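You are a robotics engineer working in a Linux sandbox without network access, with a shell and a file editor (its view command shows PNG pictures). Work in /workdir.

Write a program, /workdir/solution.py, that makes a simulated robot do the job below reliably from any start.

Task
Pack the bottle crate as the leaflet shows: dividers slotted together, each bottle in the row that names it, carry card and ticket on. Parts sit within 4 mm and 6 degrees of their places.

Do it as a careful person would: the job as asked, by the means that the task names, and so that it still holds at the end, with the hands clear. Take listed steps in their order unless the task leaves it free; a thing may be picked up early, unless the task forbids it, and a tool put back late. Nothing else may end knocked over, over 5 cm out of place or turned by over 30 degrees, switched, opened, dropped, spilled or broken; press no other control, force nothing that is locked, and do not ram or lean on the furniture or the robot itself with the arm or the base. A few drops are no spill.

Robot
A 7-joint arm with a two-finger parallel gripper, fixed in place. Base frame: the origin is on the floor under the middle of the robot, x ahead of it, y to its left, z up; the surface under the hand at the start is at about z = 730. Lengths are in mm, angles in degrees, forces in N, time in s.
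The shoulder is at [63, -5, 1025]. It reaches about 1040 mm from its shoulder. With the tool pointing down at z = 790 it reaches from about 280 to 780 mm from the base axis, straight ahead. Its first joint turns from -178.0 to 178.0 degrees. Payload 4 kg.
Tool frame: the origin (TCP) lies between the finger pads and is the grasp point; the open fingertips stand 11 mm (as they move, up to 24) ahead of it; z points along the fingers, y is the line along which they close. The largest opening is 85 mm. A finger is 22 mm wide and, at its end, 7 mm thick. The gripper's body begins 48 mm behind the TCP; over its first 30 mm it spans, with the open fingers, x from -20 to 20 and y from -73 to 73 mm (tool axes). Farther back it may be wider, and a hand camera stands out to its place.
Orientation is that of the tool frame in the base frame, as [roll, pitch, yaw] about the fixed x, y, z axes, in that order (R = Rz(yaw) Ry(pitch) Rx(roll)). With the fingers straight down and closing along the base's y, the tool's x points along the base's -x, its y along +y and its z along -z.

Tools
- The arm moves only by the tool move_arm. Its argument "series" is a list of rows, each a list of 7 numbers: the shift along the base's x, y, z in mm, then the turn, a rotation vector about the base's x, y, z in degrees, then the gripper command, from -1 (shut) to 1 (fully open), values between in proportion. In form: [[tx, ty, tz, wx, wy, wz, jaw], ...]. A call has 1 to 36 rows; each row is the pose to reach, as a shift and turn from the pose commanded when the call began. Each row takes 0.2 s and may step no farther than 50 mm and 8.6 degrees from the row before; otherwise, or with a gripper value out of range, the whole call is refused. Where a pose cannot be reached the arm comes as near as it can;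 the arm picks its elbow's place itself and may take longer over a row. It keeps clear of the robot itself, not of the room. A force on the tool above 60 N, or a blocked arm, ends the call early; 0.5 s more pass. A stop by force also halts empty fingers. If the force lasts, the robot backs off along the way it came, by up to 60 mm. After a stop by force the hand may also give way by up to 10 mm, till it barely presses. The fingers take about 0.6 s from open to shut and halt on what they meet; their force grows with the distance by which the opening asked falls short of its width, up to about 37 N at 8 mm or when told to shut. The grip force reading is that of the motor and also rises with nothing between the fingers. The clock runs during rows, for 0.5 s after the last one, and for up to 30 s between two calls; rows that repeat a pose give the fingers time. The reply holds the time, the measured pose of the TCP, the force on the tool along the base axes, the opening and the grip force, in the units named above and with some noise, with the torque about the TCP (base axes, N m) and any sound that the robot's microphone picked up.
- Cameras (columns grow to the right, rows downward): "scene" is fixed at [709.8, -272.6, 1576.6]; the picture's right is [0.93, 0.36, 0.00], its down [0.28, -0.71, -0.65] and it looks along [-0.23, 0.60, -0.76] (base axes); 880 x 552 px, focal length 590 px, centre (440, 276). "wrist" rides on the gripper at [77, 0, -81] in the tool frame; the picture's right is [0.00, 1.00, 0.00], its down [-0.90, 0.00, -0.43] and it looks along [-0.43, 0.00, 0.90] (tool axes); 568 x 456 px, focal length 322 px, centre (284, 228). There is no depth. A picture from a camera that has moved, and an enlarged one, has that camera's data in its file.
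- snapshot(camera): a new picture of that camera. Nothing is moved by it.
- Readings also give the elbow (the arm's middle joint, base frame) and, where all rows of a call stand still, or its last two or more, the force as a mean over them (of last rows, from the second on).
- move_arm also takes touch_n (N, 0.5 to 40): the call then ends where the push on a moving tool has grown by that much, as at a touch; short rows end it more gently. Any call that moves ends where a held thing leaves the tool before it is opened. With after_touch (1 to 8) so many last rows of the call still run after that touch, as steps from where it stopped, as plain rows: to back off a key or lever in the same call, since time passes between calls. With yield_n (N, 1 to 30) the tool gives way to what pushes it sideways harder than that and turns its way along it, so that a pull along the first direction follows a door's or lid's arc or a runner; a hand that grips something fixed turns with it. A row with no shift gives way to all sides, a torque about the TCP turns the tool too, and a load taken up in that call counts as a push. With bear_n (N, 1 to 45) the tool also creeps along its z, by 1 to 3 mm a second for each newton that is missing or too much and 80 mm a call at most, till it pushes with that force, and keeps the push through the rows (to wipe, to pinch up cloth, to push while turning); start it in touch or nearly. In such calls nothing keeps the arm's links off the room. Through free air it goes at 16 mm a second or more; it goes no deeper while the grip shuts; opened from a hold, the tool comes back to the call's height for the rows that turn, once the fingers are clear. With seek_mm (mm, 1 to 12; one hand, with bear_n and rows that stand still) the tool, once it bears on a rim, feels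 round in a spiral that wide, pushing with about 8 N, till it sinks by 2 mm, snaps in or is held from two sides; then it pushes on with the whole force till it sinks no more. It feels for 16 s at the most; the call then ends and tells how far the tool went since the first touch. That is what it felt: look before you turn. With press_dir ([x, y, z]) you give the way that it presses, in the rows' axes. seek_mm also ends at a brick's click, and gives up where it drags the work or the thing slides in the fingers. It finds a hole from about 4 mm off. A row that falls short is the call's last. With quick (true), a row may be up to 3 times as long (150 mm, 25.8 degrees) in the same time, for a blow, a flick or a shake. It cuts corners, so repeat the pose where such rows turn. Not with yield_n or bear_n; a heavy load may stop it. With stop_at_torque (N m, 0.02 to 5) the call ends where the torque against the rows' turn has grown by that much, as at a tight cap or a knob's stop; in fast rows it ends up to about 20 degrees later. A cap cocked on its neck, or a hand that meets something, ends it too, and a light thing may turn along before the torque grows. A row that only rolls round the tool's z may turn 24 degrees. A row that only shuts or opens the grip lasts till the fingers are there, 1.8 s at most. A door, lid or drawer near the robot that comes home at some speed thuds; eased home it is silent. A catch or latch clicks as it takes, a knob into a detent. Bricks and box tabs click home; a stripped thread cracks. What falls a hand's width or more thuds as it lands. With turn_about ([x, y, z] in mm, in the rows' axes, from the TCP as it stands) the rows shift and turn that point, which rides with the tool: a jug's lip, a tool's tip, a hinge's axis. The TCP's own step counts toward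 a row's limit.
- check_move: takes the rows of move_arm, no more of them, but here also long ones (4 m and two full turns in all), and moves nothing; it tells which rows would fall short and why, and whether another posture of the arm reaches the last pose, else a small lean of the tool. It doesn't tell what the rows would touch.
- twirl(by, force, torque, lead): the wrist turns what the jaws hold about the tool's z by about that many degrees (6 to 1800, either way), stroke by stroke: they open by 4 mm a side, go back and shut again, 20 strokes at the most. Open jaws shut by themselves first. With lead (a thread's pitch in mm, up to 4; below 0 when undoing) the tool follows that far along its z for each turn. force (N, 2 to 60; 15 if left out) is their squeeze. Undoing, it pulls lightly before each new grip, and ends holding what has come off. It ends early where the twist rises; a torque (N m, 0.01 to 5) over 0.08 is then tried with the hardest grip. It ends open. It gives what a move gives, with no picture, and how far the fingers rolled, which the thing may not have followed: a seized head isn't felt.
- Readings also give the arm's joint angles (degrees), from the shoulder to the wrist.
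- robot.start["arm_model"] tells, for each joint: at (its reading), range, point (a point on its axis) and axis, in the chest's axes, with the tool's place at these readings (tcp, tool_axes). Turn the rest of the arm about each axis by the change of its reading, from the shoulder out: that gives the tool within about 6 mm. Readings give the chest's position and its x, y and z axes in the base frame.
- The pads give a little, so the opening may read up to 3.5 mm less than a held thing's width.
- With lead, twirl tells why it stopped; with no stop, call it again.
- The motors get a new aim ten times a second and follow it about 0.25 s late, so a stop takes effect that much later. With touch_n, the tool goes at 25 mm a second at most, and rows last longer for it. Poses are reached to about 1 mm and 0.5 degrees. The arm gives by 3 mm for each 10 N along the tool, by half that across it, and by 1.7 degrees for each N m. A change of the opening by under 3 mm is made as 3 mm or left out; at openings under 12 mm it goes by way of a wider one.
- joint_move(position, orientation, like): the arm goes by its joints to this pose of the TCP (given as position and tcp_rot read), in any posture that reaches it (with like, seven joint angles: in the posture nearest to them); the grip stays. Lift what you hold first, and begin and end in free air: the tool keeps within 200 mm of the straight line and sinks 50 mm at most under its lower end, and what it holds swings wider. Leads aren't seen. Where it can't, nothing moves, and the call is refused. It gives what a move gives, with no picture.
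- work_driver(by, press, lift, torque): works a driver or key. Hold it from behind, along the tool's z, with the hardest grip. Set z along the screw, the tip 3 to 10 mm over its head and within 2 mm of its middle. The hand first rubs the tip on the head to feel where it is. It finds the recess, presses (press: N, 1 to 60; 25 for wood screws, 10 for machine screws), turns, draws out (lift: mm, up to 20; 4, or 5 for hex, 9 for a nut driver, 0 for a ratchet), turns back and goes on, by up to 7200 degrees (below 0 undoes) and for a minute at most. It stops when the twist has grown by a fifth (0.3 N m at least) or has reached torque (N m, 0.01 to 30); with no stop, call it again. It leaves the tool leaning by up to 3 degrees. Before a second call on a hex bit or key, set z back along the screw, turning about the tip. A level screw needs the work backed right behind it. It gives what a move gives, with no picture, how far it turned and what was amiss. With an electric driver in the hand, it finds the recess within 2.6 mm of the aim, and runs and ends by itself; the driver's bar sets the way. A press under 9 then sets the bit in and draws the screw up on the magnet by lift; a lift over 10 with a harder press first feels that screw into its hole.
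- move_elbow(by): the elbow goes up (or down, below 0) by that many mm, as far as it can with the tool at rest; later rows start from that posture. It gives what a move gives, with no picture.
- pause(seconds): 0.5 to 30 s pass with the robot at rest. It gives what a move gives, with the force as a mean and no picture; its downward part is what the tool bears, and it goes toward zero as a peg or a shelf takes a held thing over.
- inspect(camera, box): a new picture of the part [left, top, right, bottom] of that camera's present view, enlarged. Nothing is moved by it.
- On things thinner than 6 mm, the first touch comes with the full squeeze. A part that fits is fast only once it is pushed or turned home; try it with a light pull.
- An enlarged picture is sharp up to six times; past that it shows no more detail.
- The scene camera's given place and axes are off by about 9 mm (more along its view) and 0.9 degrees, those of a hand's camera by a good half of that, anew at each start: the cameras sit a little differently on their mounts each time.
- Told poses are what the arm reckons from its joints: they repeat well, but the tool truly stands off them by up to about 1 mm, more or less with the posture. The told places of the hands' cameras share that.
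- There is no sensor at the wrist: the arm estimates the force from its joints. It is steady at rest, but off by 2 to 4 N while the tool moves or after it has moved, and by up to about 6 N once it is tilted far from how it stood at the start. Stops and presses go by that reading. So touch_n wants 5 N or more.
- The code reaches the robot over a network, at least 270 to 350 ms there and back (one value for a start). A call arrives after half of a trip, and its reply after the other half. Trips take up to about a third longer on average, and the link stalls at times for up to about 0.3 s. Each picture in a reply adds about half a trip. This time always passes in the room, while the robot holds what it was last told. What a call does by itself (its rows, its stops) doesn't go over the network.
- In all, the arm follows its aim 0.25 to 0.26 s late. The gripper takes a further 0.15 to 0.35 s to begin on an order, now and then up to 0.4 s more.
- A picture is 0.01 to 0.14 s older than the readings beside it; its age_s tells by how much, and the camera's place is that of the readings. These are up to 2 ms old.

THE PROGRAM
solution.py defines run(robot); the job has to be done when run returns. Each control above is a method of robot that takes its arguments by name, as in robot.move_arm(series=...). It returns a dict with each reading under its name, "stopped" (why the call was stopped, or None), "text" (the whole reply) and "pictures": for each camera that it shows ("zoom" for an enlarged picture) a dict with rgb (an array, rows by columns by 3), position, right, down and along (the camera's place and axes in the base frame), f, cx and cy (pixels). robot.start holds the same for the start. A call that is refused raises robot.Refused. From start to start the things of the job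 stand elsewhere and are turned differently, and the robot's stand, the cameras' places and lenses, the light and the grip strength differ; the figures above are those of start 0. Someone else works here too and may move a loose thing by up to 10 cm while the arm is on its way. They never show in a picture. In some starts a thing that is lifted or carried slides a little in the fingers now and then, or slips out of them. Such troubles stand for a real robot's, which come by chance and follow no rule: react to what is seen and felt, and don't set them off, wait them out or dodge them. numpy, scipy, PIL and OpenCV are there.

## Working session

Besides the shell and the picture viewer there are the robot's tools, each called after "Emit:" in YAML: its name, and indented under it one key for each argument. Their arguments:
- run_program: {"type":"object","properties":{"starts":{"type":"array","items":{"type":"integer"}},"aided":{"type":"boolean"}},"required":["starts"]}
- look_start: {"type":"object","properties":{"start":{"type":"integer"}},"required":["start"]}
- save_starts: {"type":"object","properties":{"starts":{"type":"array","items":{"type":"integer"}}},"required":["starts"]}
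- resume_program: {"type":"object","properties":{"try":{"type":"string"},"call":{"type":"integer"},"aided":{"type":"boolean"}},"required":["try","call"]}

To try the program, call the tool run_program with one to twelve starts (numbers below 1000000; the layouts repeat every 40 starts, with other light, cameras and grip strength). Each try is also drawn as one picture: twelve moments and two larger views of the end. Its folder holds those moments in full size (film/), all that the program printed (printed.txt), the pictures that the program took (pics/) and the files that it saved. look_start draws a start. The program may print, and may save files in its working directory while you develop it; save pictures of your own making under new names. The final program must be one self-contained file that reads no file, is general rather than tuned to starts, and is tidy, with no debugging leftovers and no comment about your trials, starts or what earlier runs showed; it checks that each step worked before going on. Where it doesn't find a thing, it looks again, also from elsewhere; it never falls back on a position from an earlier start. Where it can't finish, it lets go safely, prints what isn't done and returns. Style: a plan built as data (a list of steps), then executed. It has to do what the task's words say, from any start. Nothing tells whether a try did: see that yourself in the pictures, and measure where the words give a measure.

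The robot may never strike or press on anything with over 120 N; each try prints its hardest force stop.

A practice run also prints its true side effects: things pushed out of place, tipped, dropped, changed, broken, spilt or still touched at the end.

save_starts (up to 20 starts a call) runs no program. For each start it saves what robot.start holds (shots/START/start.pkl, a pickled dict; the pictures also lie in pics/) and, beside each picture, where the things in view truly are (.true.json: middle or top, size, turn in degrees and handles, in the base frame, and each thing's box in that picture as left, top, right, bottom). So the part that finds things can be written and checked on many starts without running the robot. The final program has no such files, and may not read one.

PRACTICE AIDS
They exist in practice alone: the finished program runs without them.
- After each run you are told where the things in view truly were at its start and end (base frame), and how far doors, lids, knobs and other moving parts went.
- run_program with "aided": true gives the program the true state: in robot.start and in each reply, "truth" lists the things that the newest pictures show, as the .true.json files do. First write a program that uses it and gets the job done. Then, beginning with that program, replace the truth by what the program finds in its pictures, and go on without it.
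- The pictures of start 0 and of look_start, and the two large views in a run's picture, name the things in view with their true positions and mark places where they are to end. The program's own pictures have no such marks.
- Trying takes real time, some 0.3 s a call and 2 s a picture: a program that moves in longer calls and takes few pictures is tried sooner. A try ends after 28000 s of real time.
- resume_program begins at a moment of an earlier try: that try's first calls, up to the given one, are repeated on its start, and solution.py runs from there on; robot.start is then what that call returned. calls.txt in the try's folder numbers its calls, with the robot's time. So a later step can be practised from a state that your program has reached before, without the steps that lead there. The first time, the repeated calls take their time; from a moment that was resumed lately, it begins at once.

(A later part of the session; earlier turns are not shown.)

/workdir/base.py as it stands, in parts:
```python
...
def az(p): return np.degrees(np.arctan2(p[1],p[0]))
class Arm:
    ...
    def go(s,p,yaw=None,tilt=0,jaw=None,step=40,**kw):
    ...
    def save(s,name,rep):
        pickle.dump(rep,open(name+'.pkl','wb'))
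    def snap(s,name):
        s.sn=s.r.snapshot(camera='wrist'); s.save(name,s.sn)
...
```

View /workdir/tmp/a.png

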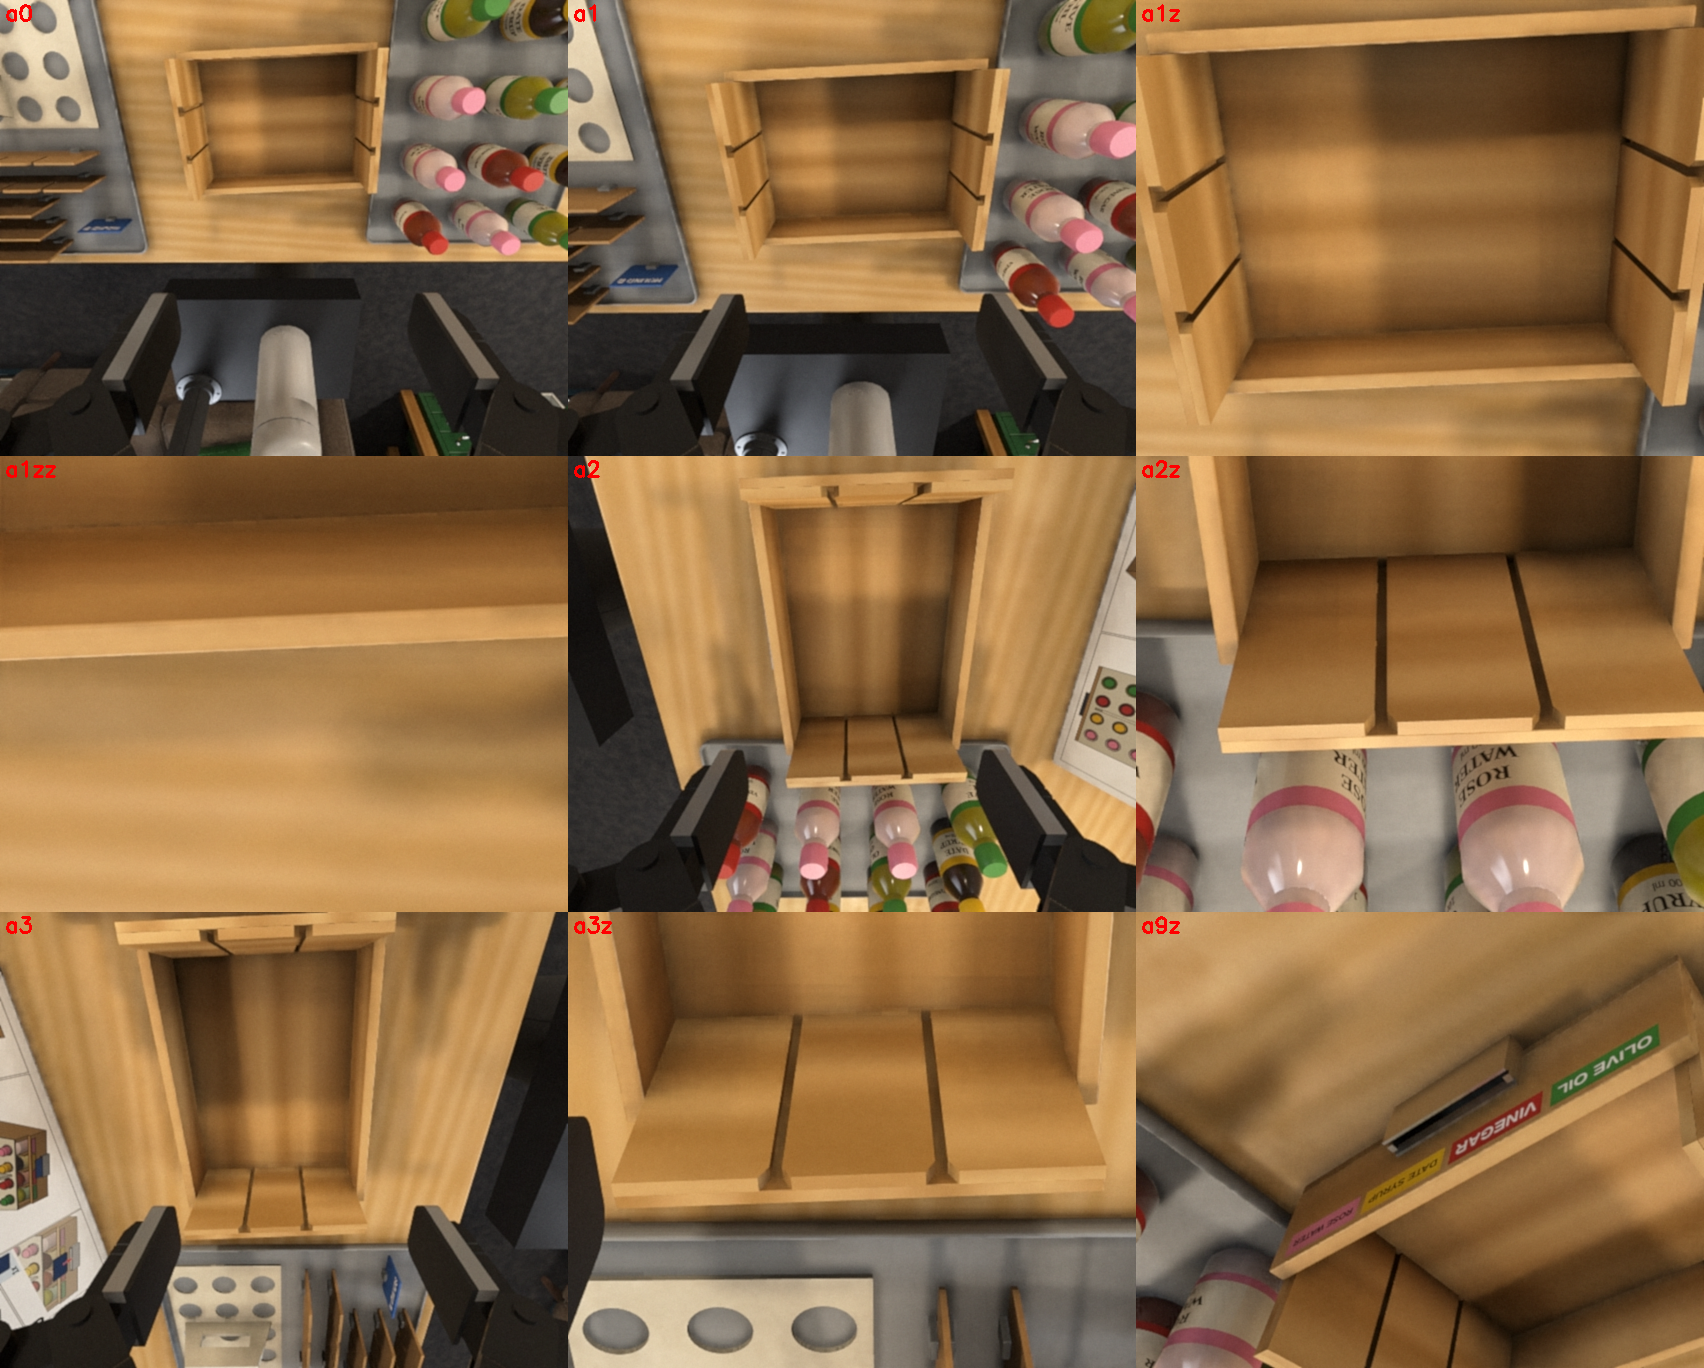

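View /workdir/tmp/b.png

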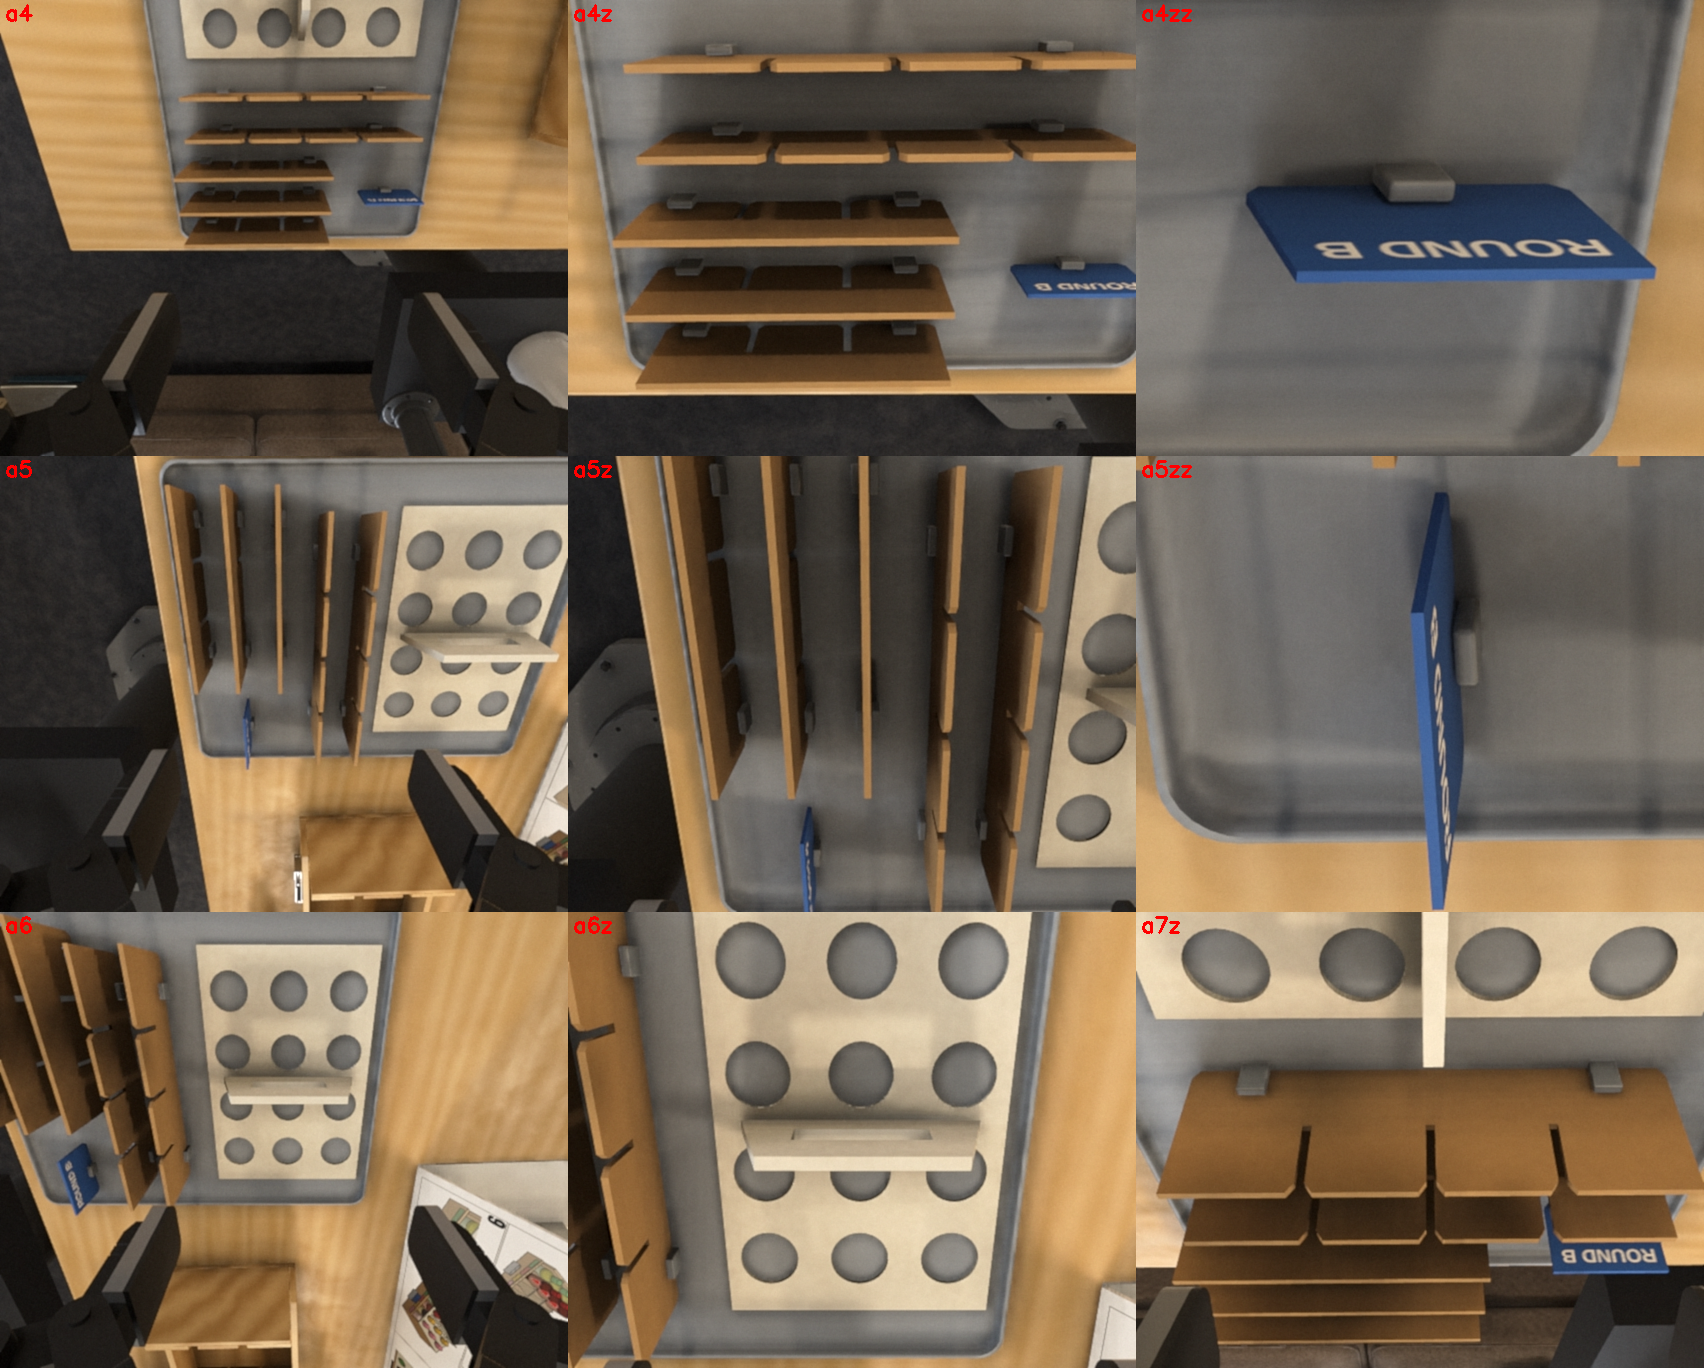

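View /workdir/tmp/c.png

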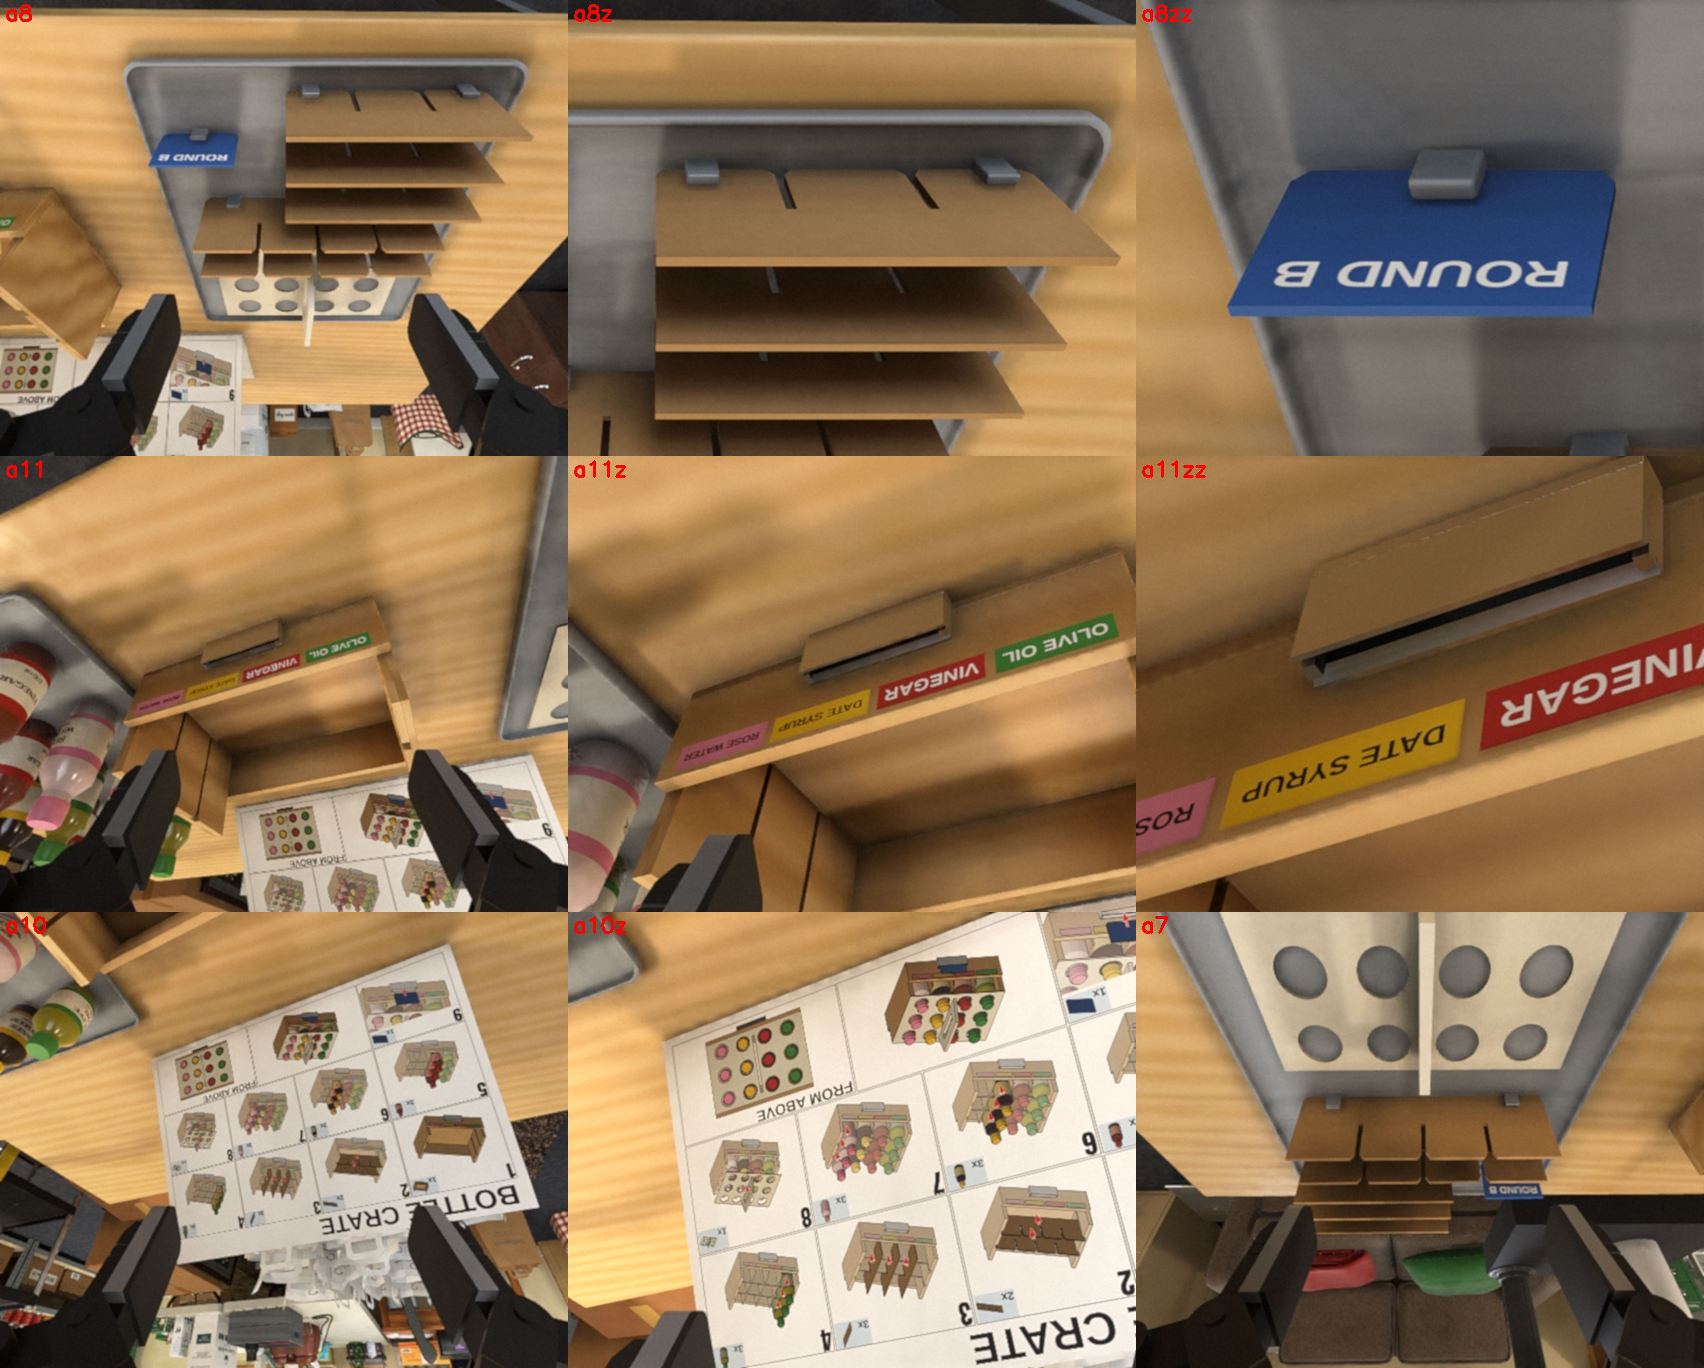

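```bash
cd /workdir; cat > geo.py <<'E'
import numpy as np, cv2, pickle
from scipy.spatial.transform import Rotation as Rot
from scipy.optimize import least_squares
from scipy.ndimage import map_coordinates
class Cam:
    def __init__(s,pic,corr=np.zeros(6)):
        s.rgb=pic['rgb']; s.f=pic['f']; s.c=np.array([pic['cx'],pic['cy']])
        s.R0=np.column_stack([pic['right'],pic['down'],pic['along']]); u,_,v=np.linalg.svd(s.R0); s.R0=u@v
        s.p0=np.array(pic['position'],float); s.set(corr)
        s.g=cv2.GaussianBlur(s.rgb.astype(np.float32),(0,0),0.8)
    def set(s,c):
        s.p=s.p0+s.R0@c[:3]; s.R=s.R0@Rot.from_rotvec(c[3:6],degrees=True).as_matrix()
    def proj(s,P):
        q=(np.asarray(P,float)-s.p)@s.R
        return q[...,:2]/q[...,2:]*s.f+s.c-0.5
    def ray(s,uv):
        uv=np.asarray(uv,float); d=np.concatenate([(uv+.5-s.c)/s.f,np.ones(uv.shape[:-1]+(1,))],-1)@s.R.T
        return d
    def onz(s,uv,z):
        d=s.ray(uv); return s.p+d*((z-s.p[2])/d[...,2:])
def load(d,n,corr=np.zeros(6)):
    r=pickle.load(open(f'{d}/{n}.pkl','rb')); return Cam(list(r['pictures'].values())[-1],corr)
def pose(P,x):
    c,s_=np.cos(np.radians(x[2])),np.sin(np.radians(x[2]))
    P=np.asarray(P,float)
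    return np.stack([x[0]+c*P[...,0]-s_*P[...,1],x[1]+s_*P[...,0]+c*P[...,1],P[...,2]],-1)
def search(cam,uv,n,w,pol=1):
    t=np.arange(-w-1,w+1.01,.5); S=uv[:,None]+n[:,None]*t[None,:,None]
    g=cam.g.mean(2); pr=map_coordinates(g,[S[...,1],S[...,0]],order=1,mode='nearest')
    d=(pr[:,2:]-pr[:,:-2]); d=d*pol if pol else abs(d); t=t[1:-1]
    k=np.argmax(d[:,1:-1],1)+1; i=np.arange(len(k)); a,b,c=d[i,k-1],d[i,k],d[i,k+1]
    off=t[k]+.5*np.clip(.5*(a-c)/np.minimum(a-2*b+c,-1e-6),-1,1)
    H,W=g.shape; ok=(b>4)&(S.min(1)>1).all(1)&(S[...,0].max(1)<W-2)&(S[...,1].max(1)<H-2)
    return uv+n*off[:,None],ok
E
cat > cal0.py <<'E'
from geo import *
D='runs/005_start4'
names=['a0','a4','a5','a6','a6z','a7','a7z','a3','a3z','a8']
cams=[load(D,n) for n in names]
th=np.linspace(0,2*np.pi,24,endpoint=False)
def model(x):
    px,py,r,z=x[9:13]
    C=np.array([[i*px,j*py] for i in(-1.5,-.5,.5,1.5) for j in(-1,0,1)])
    e=np.stack([np.cos(th),np.sin(th)],1)
    P=(C[:,None]+r*e).reshape(-1,2); Q=(C[:,None]+(r+.1)*e).reshape(-1,2)
    T=(C[:,None]+r*e+.1*e[:,::-1]*[-1,1]).reshape(-1,2)
    f=lambda A:pose(np.c_[A,np.full(len(A),z)],x[6:9])
    return f(P),f(Q),f(T)
x=np.r_[np.zeros(6),517,357,-90,49.5,49.5,15,736.]
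for w in (12,8,5,3,2,2):
    obs=[]
    P,Q,T=model(x)
    for c in cams:
        c.set(x[:6]); uv=c.proj(P); t=c.proj(T)-uv; n=t[:,::-1]*[1,-1]; n/=np.linalg.norm(n,axis=1)[:,None]; n*=np.sign(((c.proj(Q)-uv)*n).sum(1))[:,None]
        m,ok=search(c,uv,n,w*c.f/322); obs.append((m,n,ok))
    def res(x,sep=False):
        P=model(x)[0]; r=[]
        for c,(m,n,ok) in zip(cams,obs):
            c.set(x[:6]); r.append((((c.proj(P)-m)*n).sum(1)*322/c.f)[ok])
        return r if sep else np.concatenate(r)
    x=least_squares(res,x,loss='cauchy',f_scale=w/8).x
    print(np.round(x,2),[(len(r),round(np.median(abs(r)),2)) for r in res(x,True)])
np.save('tmp/corr4.npy',x[:6])
E
python3 cal0.py
```

```text
[-5.3300e+00 -1.1700e+00 -1.6300e+00 -2.0000e-01  5.2000e-01 -2.0000e-02
  5.1799e+02  3.5690e+02 -8.9570e+01  4.9990e+01  4.9970e+01  1.5510e+01
  7.3785e+02] [(114, np.float64(0.24)), (79, np.float64(0.15)), (267, np.float64(0.19)), (273, np.float64(0.19)), (260, np.float64(0.21)), (189, np.float64(0.22)), (76, np.float64(0.25)), (232, np.float64(0.17)), (46, np.float64(0.15)), (282, np.float64(0.24))]
[-5.4400e+00 -1.3800e+00 -1.4100e+00 -2.2000e-01  5.3000e-01 -3.0000e-02
  5.1795e+02  3.5695e+02 -8.9570e+01  4.9990e+01  4.9970e+01  1.5690e+01
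  7.3762e+02] [(116, np.float64(0.22)), (85, np.float64(0.13)), (264, np.float64(0.15)), (266, np.float64(0.12)), (263, np.float64(0.09)), (190, np.float64(0.11)), (88, np.float64(0.15)), (228, np.float64(0.2)), (52, np.float64(0.07)), (267, np.float64(0.21))]
[-5.4600e+00 -1.3200e+00 -1.4100e+00 -2.1000e-01  5.4000e-01 -3.0000e-02
  5.1793e+02  3.5694e+02 -8.9580e+01  4.9990e+01  4.9970e+01  1.5690e+01
  7.3764e+02] [(119, np.float64(0.23)), (95, np.float64(0.14)), (258, np.float64(0.14)), (264, np.float64(0.09)), (265, np.float64(0.09)), (190, np.float64(0.08)), (96, np.float64(0.15)), (202, np.float64(0.18)), (65, np.float64(0.05)), (265, np.float64(0.19))]
[-5.4600e+00 -1.3000e+00 -1.4200e+00 -2.1000e-01  5.4000e-01 -3.0000e-02
  5.1793e+02  3.5694e+02 -8.9570e+01  4.9990e+01  4.9970e+01  1.5700e+01
  7.3767e+02] [(120, np.float64(0.23)), (95, np.float64(0.13)), (258, np.float64(0.14)), (260, np.float64(0.09)), (265, np.float64(0.09)), (190, np.float64(0.08)), (96, np.float64(0.15)), (200, np.float64(0.18)), (72, np.float64(0.06)), (264, np.float64(0.18))]
[-5.4600e+00 -1.3100e+00 -1.4200e+00 -2.1000e-01  5.4000e-01 -3.0000e-02
  5.1793e+02  3.5694e+02 -8.9570e+01  4.9990e+01  4.9970e+01  1.5700e+01
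  7.3767e+02] [(121, np.float64(0.24)), (95, np.float64(0.13)), (257, np.float64(0.13)), (260, np.float64(0.09)), (263, np.float64(0.09)), (190, np.float64(0.08)), (96, np.float64(0.15)), (195, np.float64(0.18)), (72, np.float64(0.05)), (260, np.float64(0.18))]
[-5.4600e+00 -1.3100e+00 -1.4200e+00 -2.1000e-01  5.4000e-01 -3.0000e-02
  5.1793e+02  3.5694e+02 -8.9570e+01  4.9990e+01  4.9970e+01  1.5700e+01
  7.3767e+02] [(121, np.float64(0.24)), (95, np.float64(0.13)), (257, np.float64(0.14)), (260, np.float64(0.09)), (263, np.float64(0.09)), (190, np.float64(0.08)), (96, np.float64(0.15)), (195, np.float64(0.18)), (72, np.float64(0.05)), (260, np.float64(0.18))]
```

```bash
cd /workdir; cat > crate0.py <<'E'
from geo import *
np.set_printoptions(suppress=True,linewidth=200)
D='runs/005_start4'; corr=np.load('tmp/corr4.npy')
names=['a1z','a2','a2z','a3','a3z','a9z','a11z','a11zz','a5']
cams=[load(D,n,corr) for n in names]
P0=dict(x=453.5,y=7.2,a=-87,Lo=108.5,Li=99.5,Lg=103.5,Wi=74,Wo=81.5,We=74,zs=796,ze=830,zf=736,g=25,gw=2.2,pl=33,pd=90.5,pz=765,pb=738,lz0=780,lz1=792,ll=23)
def segs(p):
    globals().update(p); S=[]; B=[]
    for s in(-1,1):
        for t in(-1,1):
            S+=[[(s*Li,t*We,zs),(s*Li,t*We,ze)],[(s*Lo,t*We,zs),(s*Lo,t*We,ze)],[(s*Li,t*We,ze),(s*Lo,t*We,ze)],[(s*Li,t*Wi,zf),(s*Li,t*Wi,zs)],[(s*Lo,t*Wo,731),(s*Lo,t*Wo,zs)],[(s*Lo,t*Wo,zs),(s*Lo,t*Wi,zs)]]
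            for e in(-1,1): S+=[[(s*Li,t*g+e*gw,zf+2),(s*Li,t*g+e*gw,ze-8)]]
            S+=[[(s*Li,t*(g+7),ze),(s*Li,t*We,ze)]]
        S+=[[(s*Lo,-We,ze),(s*Lo,We,ze)],[(s*Li,-g+7,ze),(s*Li,g-7,ze)],[(s*Li,-Wi,zf),(s*Li,Wi,zf)]]
        S+=[[(-Lo,s*Wo,zs),(Lo,s*Wo,zs)],[(-Li,s*Wi,zs),(Li,s*Wi,zs)],[(-Li,s*Wi,zf),(Li,s*Wi,zf)]]
        S+=[[(s*pl,-pd,pb),(s*pl,-pd,pz)],[(s*pl,-pd,pz),(s*pl,-Wo,pz)]]
        B+=[[(min(s*Li,s*Lo),-We,730),(max(s*Li,s*Lo),We,ze)],[(-Lo,min(s*Wi,s*Wo),730),(Lo,max(s*Wi,s*Wo),zs)]]
    S+=[[(-pl,-pd,pz),(pl,-pd,pz)],[(-pl,-pd,pb),(pl,-pd,pb)],[(-pl,-Wo,pz),(pl,-Wo,pz)]]
    for c in(-75,-25,25,75):
        S+=[[(c-ll,-Wo,z),(c+ll,-Wo,z)] for z in(lz0,lz1)]+[[(c+e*ll,-Wo,lz0),(c+e*ll,-Wo,lz1)] for e in(-1,1)]
    B+=[[(-pl,-pd,pb),(pl,-Wo,pz)]]
    return np.array(S,float),np.array(B,float)
def pts(p):
    S,B=segs(p); t=np.linspace(.1,.9,12)
    P=(S[:,:1]+(S[:,1:]-S[:,:1])*t[None,:,None]).reshape(-1,3); T=np.repeat(S[:,1]-S[:,0],len(t),0); T/=np.linalg.norm(T,axis=1)[:,None]
    return P,T,B
def vis(P,c,B):
    d=c-P; ok=np.ones(len(P),bool)
    for lo,hi in B:
        with np.errstate(all='ignore'): a=(lo+.3-P)/d; b=(hi-.3-P)/d
        t0=np.minimum(a,b).max(1); t1=np.maximum(a,b).min(1); ok&=~((t0<t1)&(t1>0))
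    return ok
def inv(P,x): return pose(np.asarray(P)-[x[0],x[1],0],[0,0,-x[2]])
K=list(P0); x=np.array([P0[k] for k in K],float)
import sys
for w in ([] if len(sys.argv)>1 else (5,4,3,2,1.5,1.5)):
    P,T,B=pts(dict(zip(K,x.copy()))); obs=[]
    for c in cams:
        uv=c.proj(pose(P,x_:=np.array([globals()['x'],y,a]) if False else None) ) if False else None
        break
    break
E
cat > crate0.py <<'E'
from geo import *
import sys,types
np.set_printoptions(suppress=True,linewidth=200)
D='runs/005_start4'; corr=np.load('tmp/corr4.npy')
names=['a1z','a2','a2z','a3','a3z','a9z','a11z','a11zz','a5']
cams=[load(D,n,corr) for n in names]
P0=dict(x=454,y=7.2,a=-87,Lo=108.5,Li=99.5,Wi=74,Wo=81.5,We=74,zs=796,ze=830,zf=736,g=25,gw=2.2,pl=33,pd=90.5,pz=765,pb=738,lz0=780,lz1=792,ll=23)
exec(open('tmp/over.py').read())
def segs(p):
    x,y,a,Lo,Li,Wi,Wo,We,zs,ze,zf,g,gw,pl,pd,pz,pb,lz0,lz1,ll=p; S=[]; B=[]
    for s in(-1,1):
        for t in(-1,1):
            S+=[[(s*Li,t*We,zs),(s*Li,t*We,ze)],[(s*Lo,t*We,zs),(s*Lo,t*We,ze)],[(s*Li,t*We,ze),(s*Lo,t*We,ze)],[(s*Li,t*Wi,zf),(s*Li,t*Wi,zs)],[(s*Lo,t*Wo,731),(s*Lo,t*Wo,zs)],[(s*Lo,t*Wo,zs),(s*Lo,t*Wi,zs)]]
            for e in(-1,1): S+=[[(s*Li,t*g+e*gw,zf+2),(s*Li,t*g+e*gw,ze-8)]]
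            S+=[[(s*Li,t*(g+7),ze),(s*Li,t*We,ze)]]
        S+=[[(s*Lo,-We,ze),(s*Lo,We,ze)],[(s*Li,-g+7,ze),(s*Li,g-7,ze)],[(s*Li,-Wi,zf),(s*Li,Wi,zf)]]
        S+=[[(-Lo,s*Wo,zs),(Lo,s*Wo,zs)],[(-Li,s*Wi,zs),(Li,s*Wi,zs)],[(-Li,s*Wi,zf),(Li,s*Wi,zf)]]
        S+=[[(s*pl,-pd,pb),(s*pl,-pd,pz)],[(s*pl,-pd,pz),(s*pl,-Wo,pz)]]
        B+=[[(min(s*Li,s*Lo),-We,730),(max(s*Li,s*Lo),We,ze)],[(-Lo,min(s*Wi,s*Wo),730),(Lo,max(s*Wi,s*Wo),zs)]]
    S+=[[(-pl,-pd,pz),(pl,-pd,pz)],[(-pl,-pd,pb),(pl,-pd,pb)],[(-pl,-Wo,pz),(pl,-Wo,pz)]]
    for c in(-75,-25,25,75):
        S+=[[(c-ll,-Wo,z),(c+ll,-Wo,z)] for z in(lz0,lz1)]+[[(c+e*ll,-Wo,lz0),(c+e*ll,-Wo,lz1)] for e in(-1,1)]
    B+=[[(-pl,-pd,pb),(pl,-Wo,pz)]]
    return np.array(S,float),np.array(B,float)
def pts(p):
    S,B=segs(p); t=np.linspace(.1,.9,12)
    P=(S[:,:1]+(S[:,1:]-S[:,:1])*t[None,:,None]).reshape(-1,3); T=np.repeat(S[:,1]-S[:,0],len(t),0); T/=np.linalg.norm(T,axis=1)[:,None]
    return P,T,B
def vis(P,c,B):
    d=c-P; ok=np.ones(len(P),bool)
    for lo,hi in B:
        with np.errstate(all='ignore'): a=(lo+.3-P)/d; b=(hi-.3-P)/d
        t0=np.minimum(a,b).max(1); t1=np.maximum(a,b).min(1); ok&=~((t0<t1)&(t1>0))
    return ok
def inv(P,x): return pose(np.asarray(P)-[x[0],x[1],0],[0,0,-x[2]])
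K=list(P0); x=np.array([P0[k] for k in K],float)
for w in ([] if len(sys.argv)>1 else (3,3,2,2,1.5,1.5)):
    P,T,B=pts(x); obs=[]
    for c in cams:
        uv=c.proj(pose(P,x)); t=c.proj(pose(P+.1*T,x))-uv; n=t[:,::-1]*[1,-1]; n/=np.linalg.norm(n,axis=1)[:,None]
        m,ok=search(c,uv,n,w*c.f/322,0); obs.append((m,n,ok&vis(P,inv(c.p,x),B)))
    x0=x.copy()
    def res(x):
        P=pose(pts(x)[0],x)
        return np.concatenate([(((c.proj(P)-m)*n).sum(1)*322/c.f)[ok] for c,(m,n,ok) in zip(cams,obs)]+[(x-x0)*.02])
    x=least_squares(res,x,loss='cauchy',f_scale=w/6).x
print(dict(zip(K,np.round(x,2).tolist())))
P,T,B=pts(x); ims=[]
for c in cams:
    im=c.rgb[:,:,::-1].copy(); v=vis(P,inv(c.p,x),B)
    for u in c.proj(pose(P,x))[v]: cv2.circle(im,tuple(int(k) for k in np.clip(u*16,-1e6,1e6)),14,(255,0,0),-1,cv2.LINE_AA,4)
    ims.append(im)
cv2.imwrite('tmp/a.png',np.vstack([np.hstack(ims[i:i+3]) for i in(0,3,6)]))
E
echo > tmp/over.py; python3 crate0.py
```

```text
{'x': 453.93, 'y': 7.0, 'a': -87.44, 'Lo': 108.28, 'Li': 98.35, 'Wi': 73.48, 'Wo': 81.47, 'We': 73.46, 'zs': 796.59, 'ze': 830.75, 'zf': 736.99, 'g': 24.98, 'gw': 1.73, 'pl': 34.0, 'pd': 90.28, 'pz': 755.59, 'pb': 730.62, 'lz0': 780.63, 'lz1': 788.52, 'll': 22.77}
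```

View /workdir/tmp/a.png

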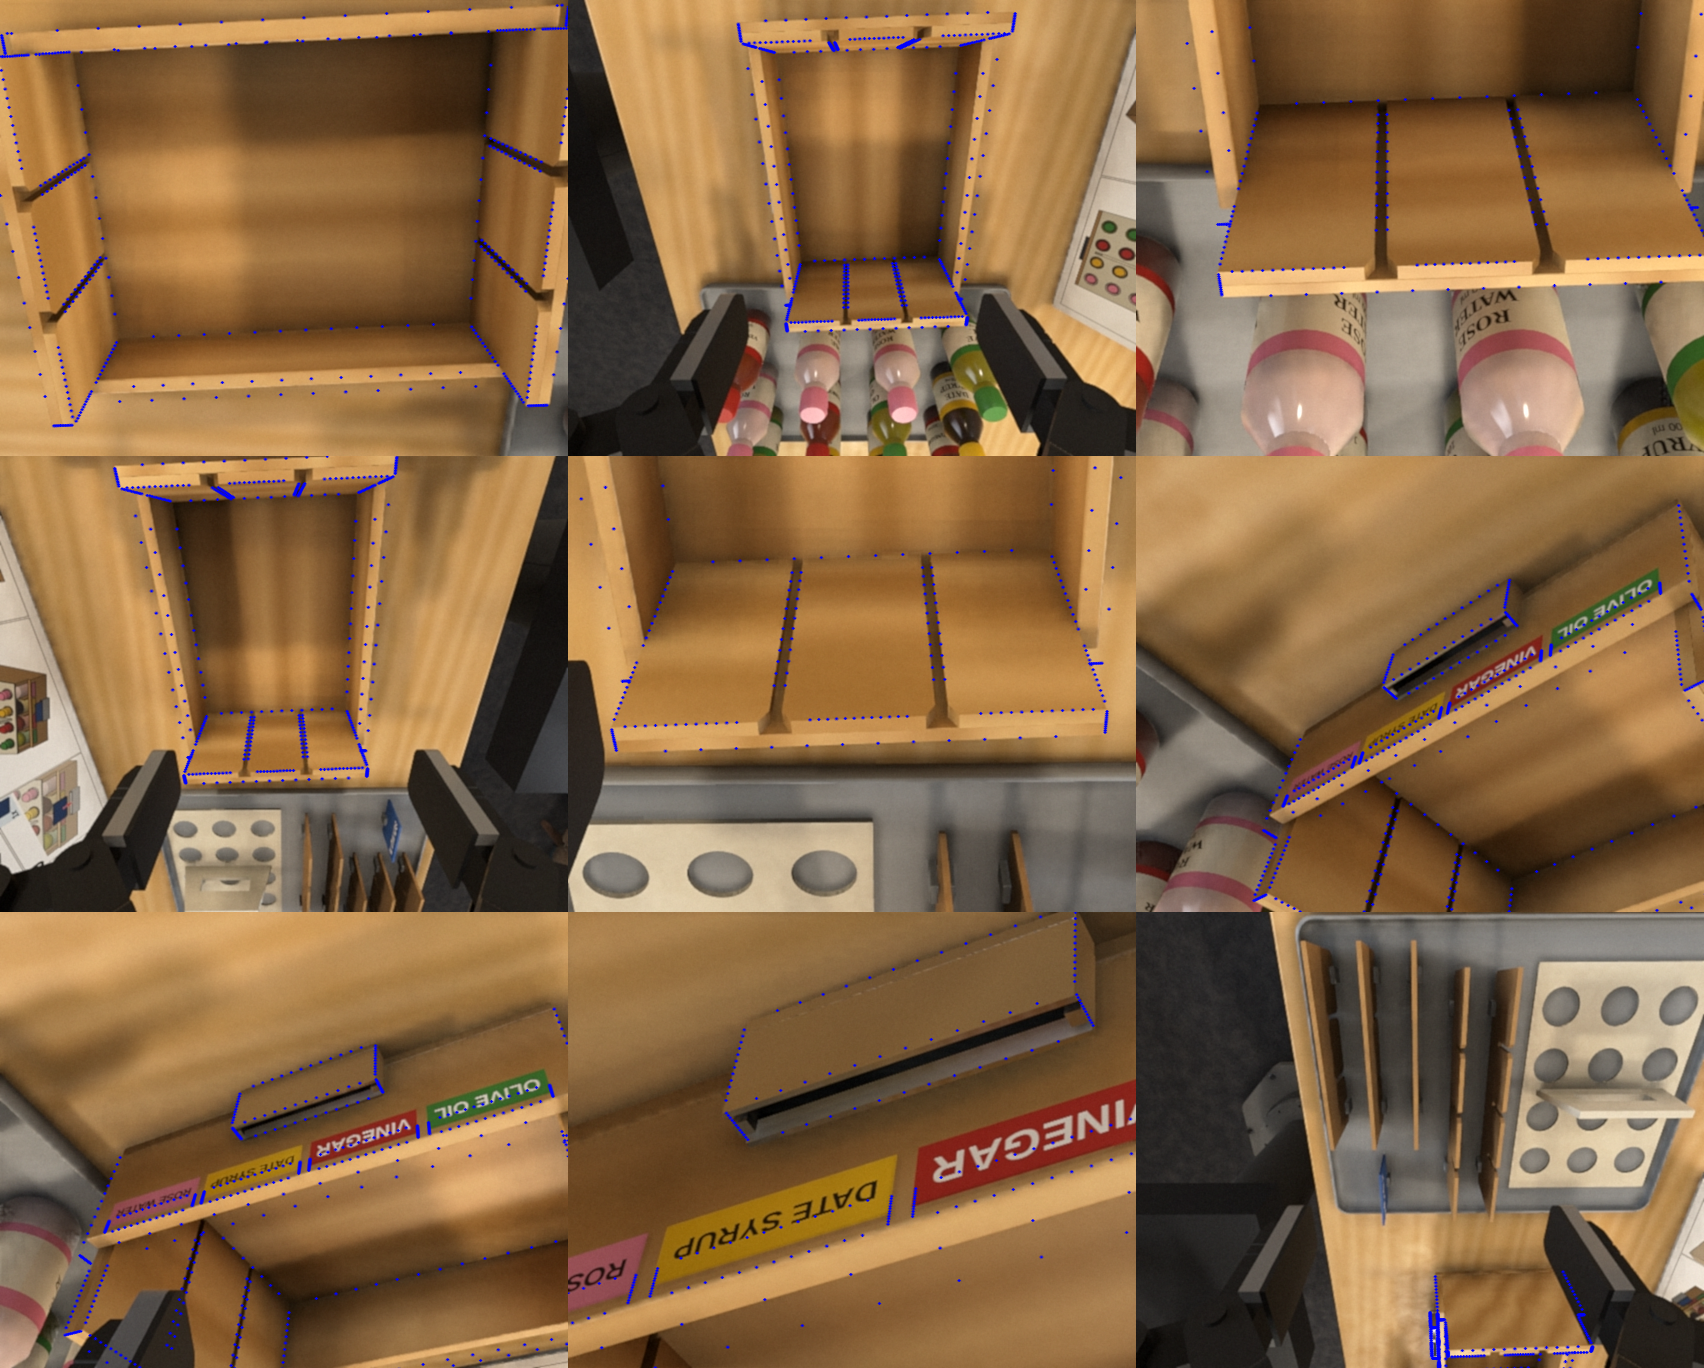

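```bash
cd /workdir; echo "P0.update(zs=786,lz0=770,lz1=783,Li=98.5,Wi=73.5,We=73.5,pz=755.5,pb=731,pl=34,gw=1.8,a=-87.4,y=7)" > tmp/over.py; python3 crate0.py
cat > ortho0.py <<'E'
from geo import *
D='runs/005_start4'; corr=np.load('tmp/corr4.npy')
def plane(n,O,U,V,ur,vr,s=6):
    c=load(D,n,corr); u,v=np.meshgrid(np.arange(ur[0],ur[1],1/s),np.arange(vr[1],vr[0],-1/s))
    P=np.array(O)+u[...,None]*np.array(U)+v[...,None]*np.array(V); uv=c.proj(P).astype(np.float32)
    im=cv2.remap(c.rgb[:,:,::-1].copy(),uv[...,0],uv[...,1],cv2.INTER_CUBIC)
    for a in range(int(np.ceil(ur[0]/10)*10),int(ur[1]),10):
        x=int((a-ur[0])*s); cv2.line(im,(x,0),(x,8),(0,255,0)); cv2.putText(im,str(a),(x-8,20),0,.35,(0,255,0)); im[::8,x]=(0,255,0)
    for a in range(int(np.ceil(vr[0]/10)*10),int(vr[1]),10):
        y=min(int((vr[1]-a)*s),len(im)-1); cv2.putText(im,str(a),(0,y),0,.35,(0,255,0)); im[y,::8]=(0,255,0)
    return im
def stack(ims):
    W=max(i.shape[1] for i in ims); return np.vstack([np.pad(i,((0,4),(0,W-i.shape[1]),(0,0))) for i in ims])
if __name__=='__main__':
    a=np.radians(-89.57); U=(np.cos(a),np.sin(a),0); Z=(0,0,1)
    ims=[plane('a7z',(413.3,356.2,734.7),U,Z,(-110,110),(-5,75)),np.hstack([plane('a8z',(274.3,400.3,734.7),U,Z,(-80,80),(-5,75)),plane('a8zz',(309.5,260.5,734.7),U,Z,(-40,40),(-5,75))])]
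    a=np.radians(-87.44); U=np.array((np.cos(a),np.sin(a),0)); V=np.array((-np.sin(a),np.cos(a),0))
    ims.append(np.hstack([plane('a11zz',(453.93,7,755.6),U,V,(-40,40),(-100,-70),9),plane('a9z',(453.93,7,755.6),U,V,(-40,40),(-100,-70),9)]))
    ims.append(plane('a3z',np.array((453.93,7,730.7))-98.4*U,V,Z,(-80,80),(75,110),9))
    cv2.imwrite('tmp/b.png',stack(ims))
E
python3 ortho0.py
```

```text
{'x': 453.91, 'y': 6.97, 'a': -87.45, 'Lo': 108.29, 'Li': 98.35, 'Wi': 73.55, 'Wo': 81.56, 'We': 73.46, 'zs': 788.24, 'ze': 830.74, 'zf': 736.88, 'g': 24.98, 'gw': 1.73, 'pl': 34.02, 'pd': 90.27, 'pz': 755.69, 'pb': 730.63, 'lz0': 771.58, 'lz1': 780.76, 'll': 22.95}
```

View /workdir/tmp/b.png

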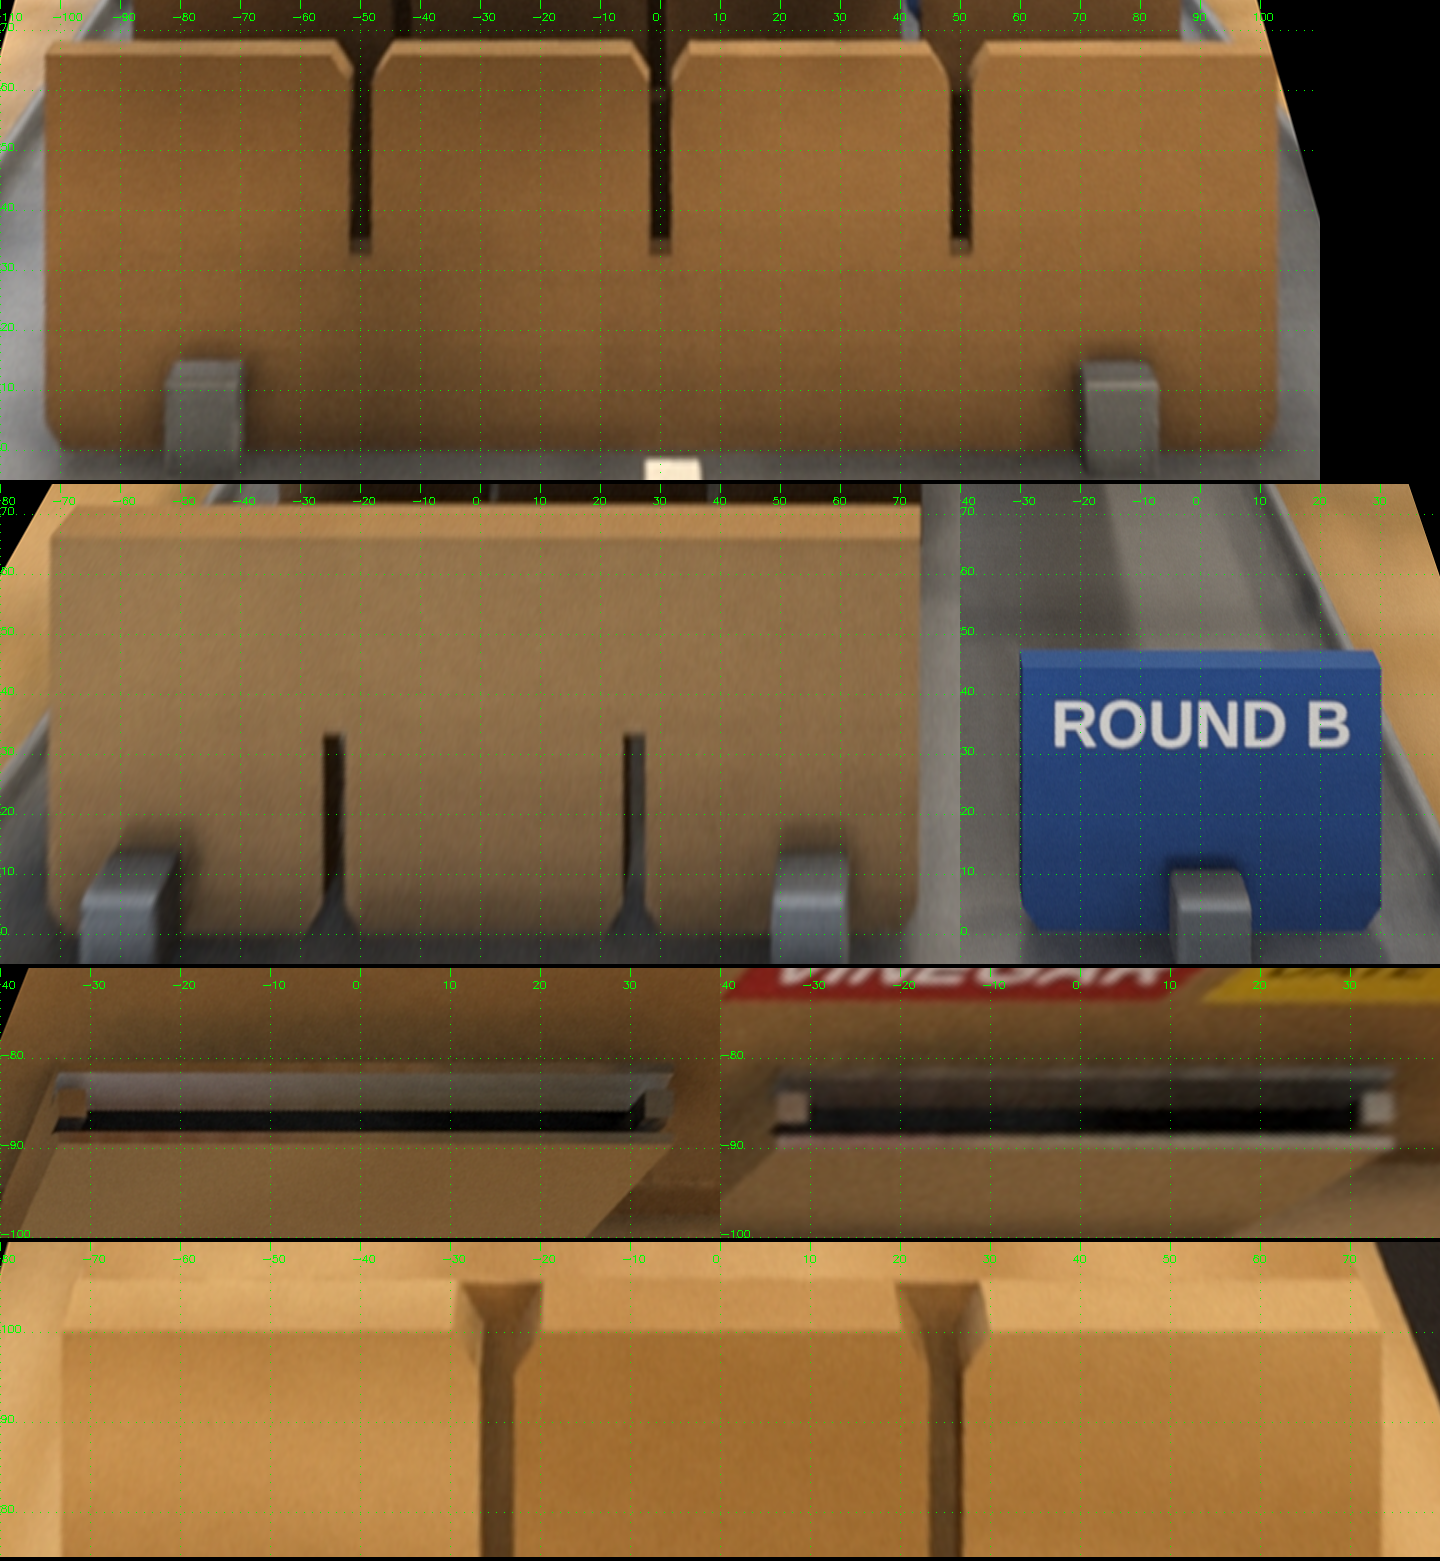

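```bash
cd /workdir; cat base.py > solution.py; cat >> solution.py <<'E'
def run(robot):
    a=Arm(robot); zs=a.zs; snap=a.snap
    a.go([430,-100,1100],-90,jaw=1)
    P=np.array([330,-250,1050.])
    c=robot.start['pictures']['scene']; d=P-c['position']; yaw=az(d); el=np.degrees(np.arcsin(-d[2]/np.linalg.norm(d)))
    print(yaw,el)
    for w in (85,40,24,12,0):
        a.go(P,yaw,el,jaw=w/42.5-1); a.go(P,yaw,el); print(a.last['width'],a.last['grasp_force'])
        zs(f'g{w}','scene',P-a.R[:,2]*35,135); snap(f'w{w}')
    a.go(P,yaw-90,0); zs('gs','scene',P-a.R[:,2]*70,200)
    a.go([445,-265,1050],0,jaw=1); snap('b0')
    a.go([445,-265,1050],-90,jaw=1); snap('b1')
    a.go([405,-265,920],-90,jaw=-.1); snap('b2');  zs('b2z','wrist',[405,-265,820],70)
    a.go([405,-265,920],0,jaw=-.1); snap('b3');  zs('b3z','wrist',[405,-265,820],70)
    a.go([445,-100,900],90,-30,jaw=1); snap('b4');  zs('b4z','wrist',[405,-180,790],100)
    zs('b5','scene',[325,-350,790],110)
    a.go([445,-100,1000],90,0)
    a.go([517,300,900],-90,-25); snap('c0');  zs('c0z','wrist',[517,357,765],90)
E

```

```text
(no output)
```

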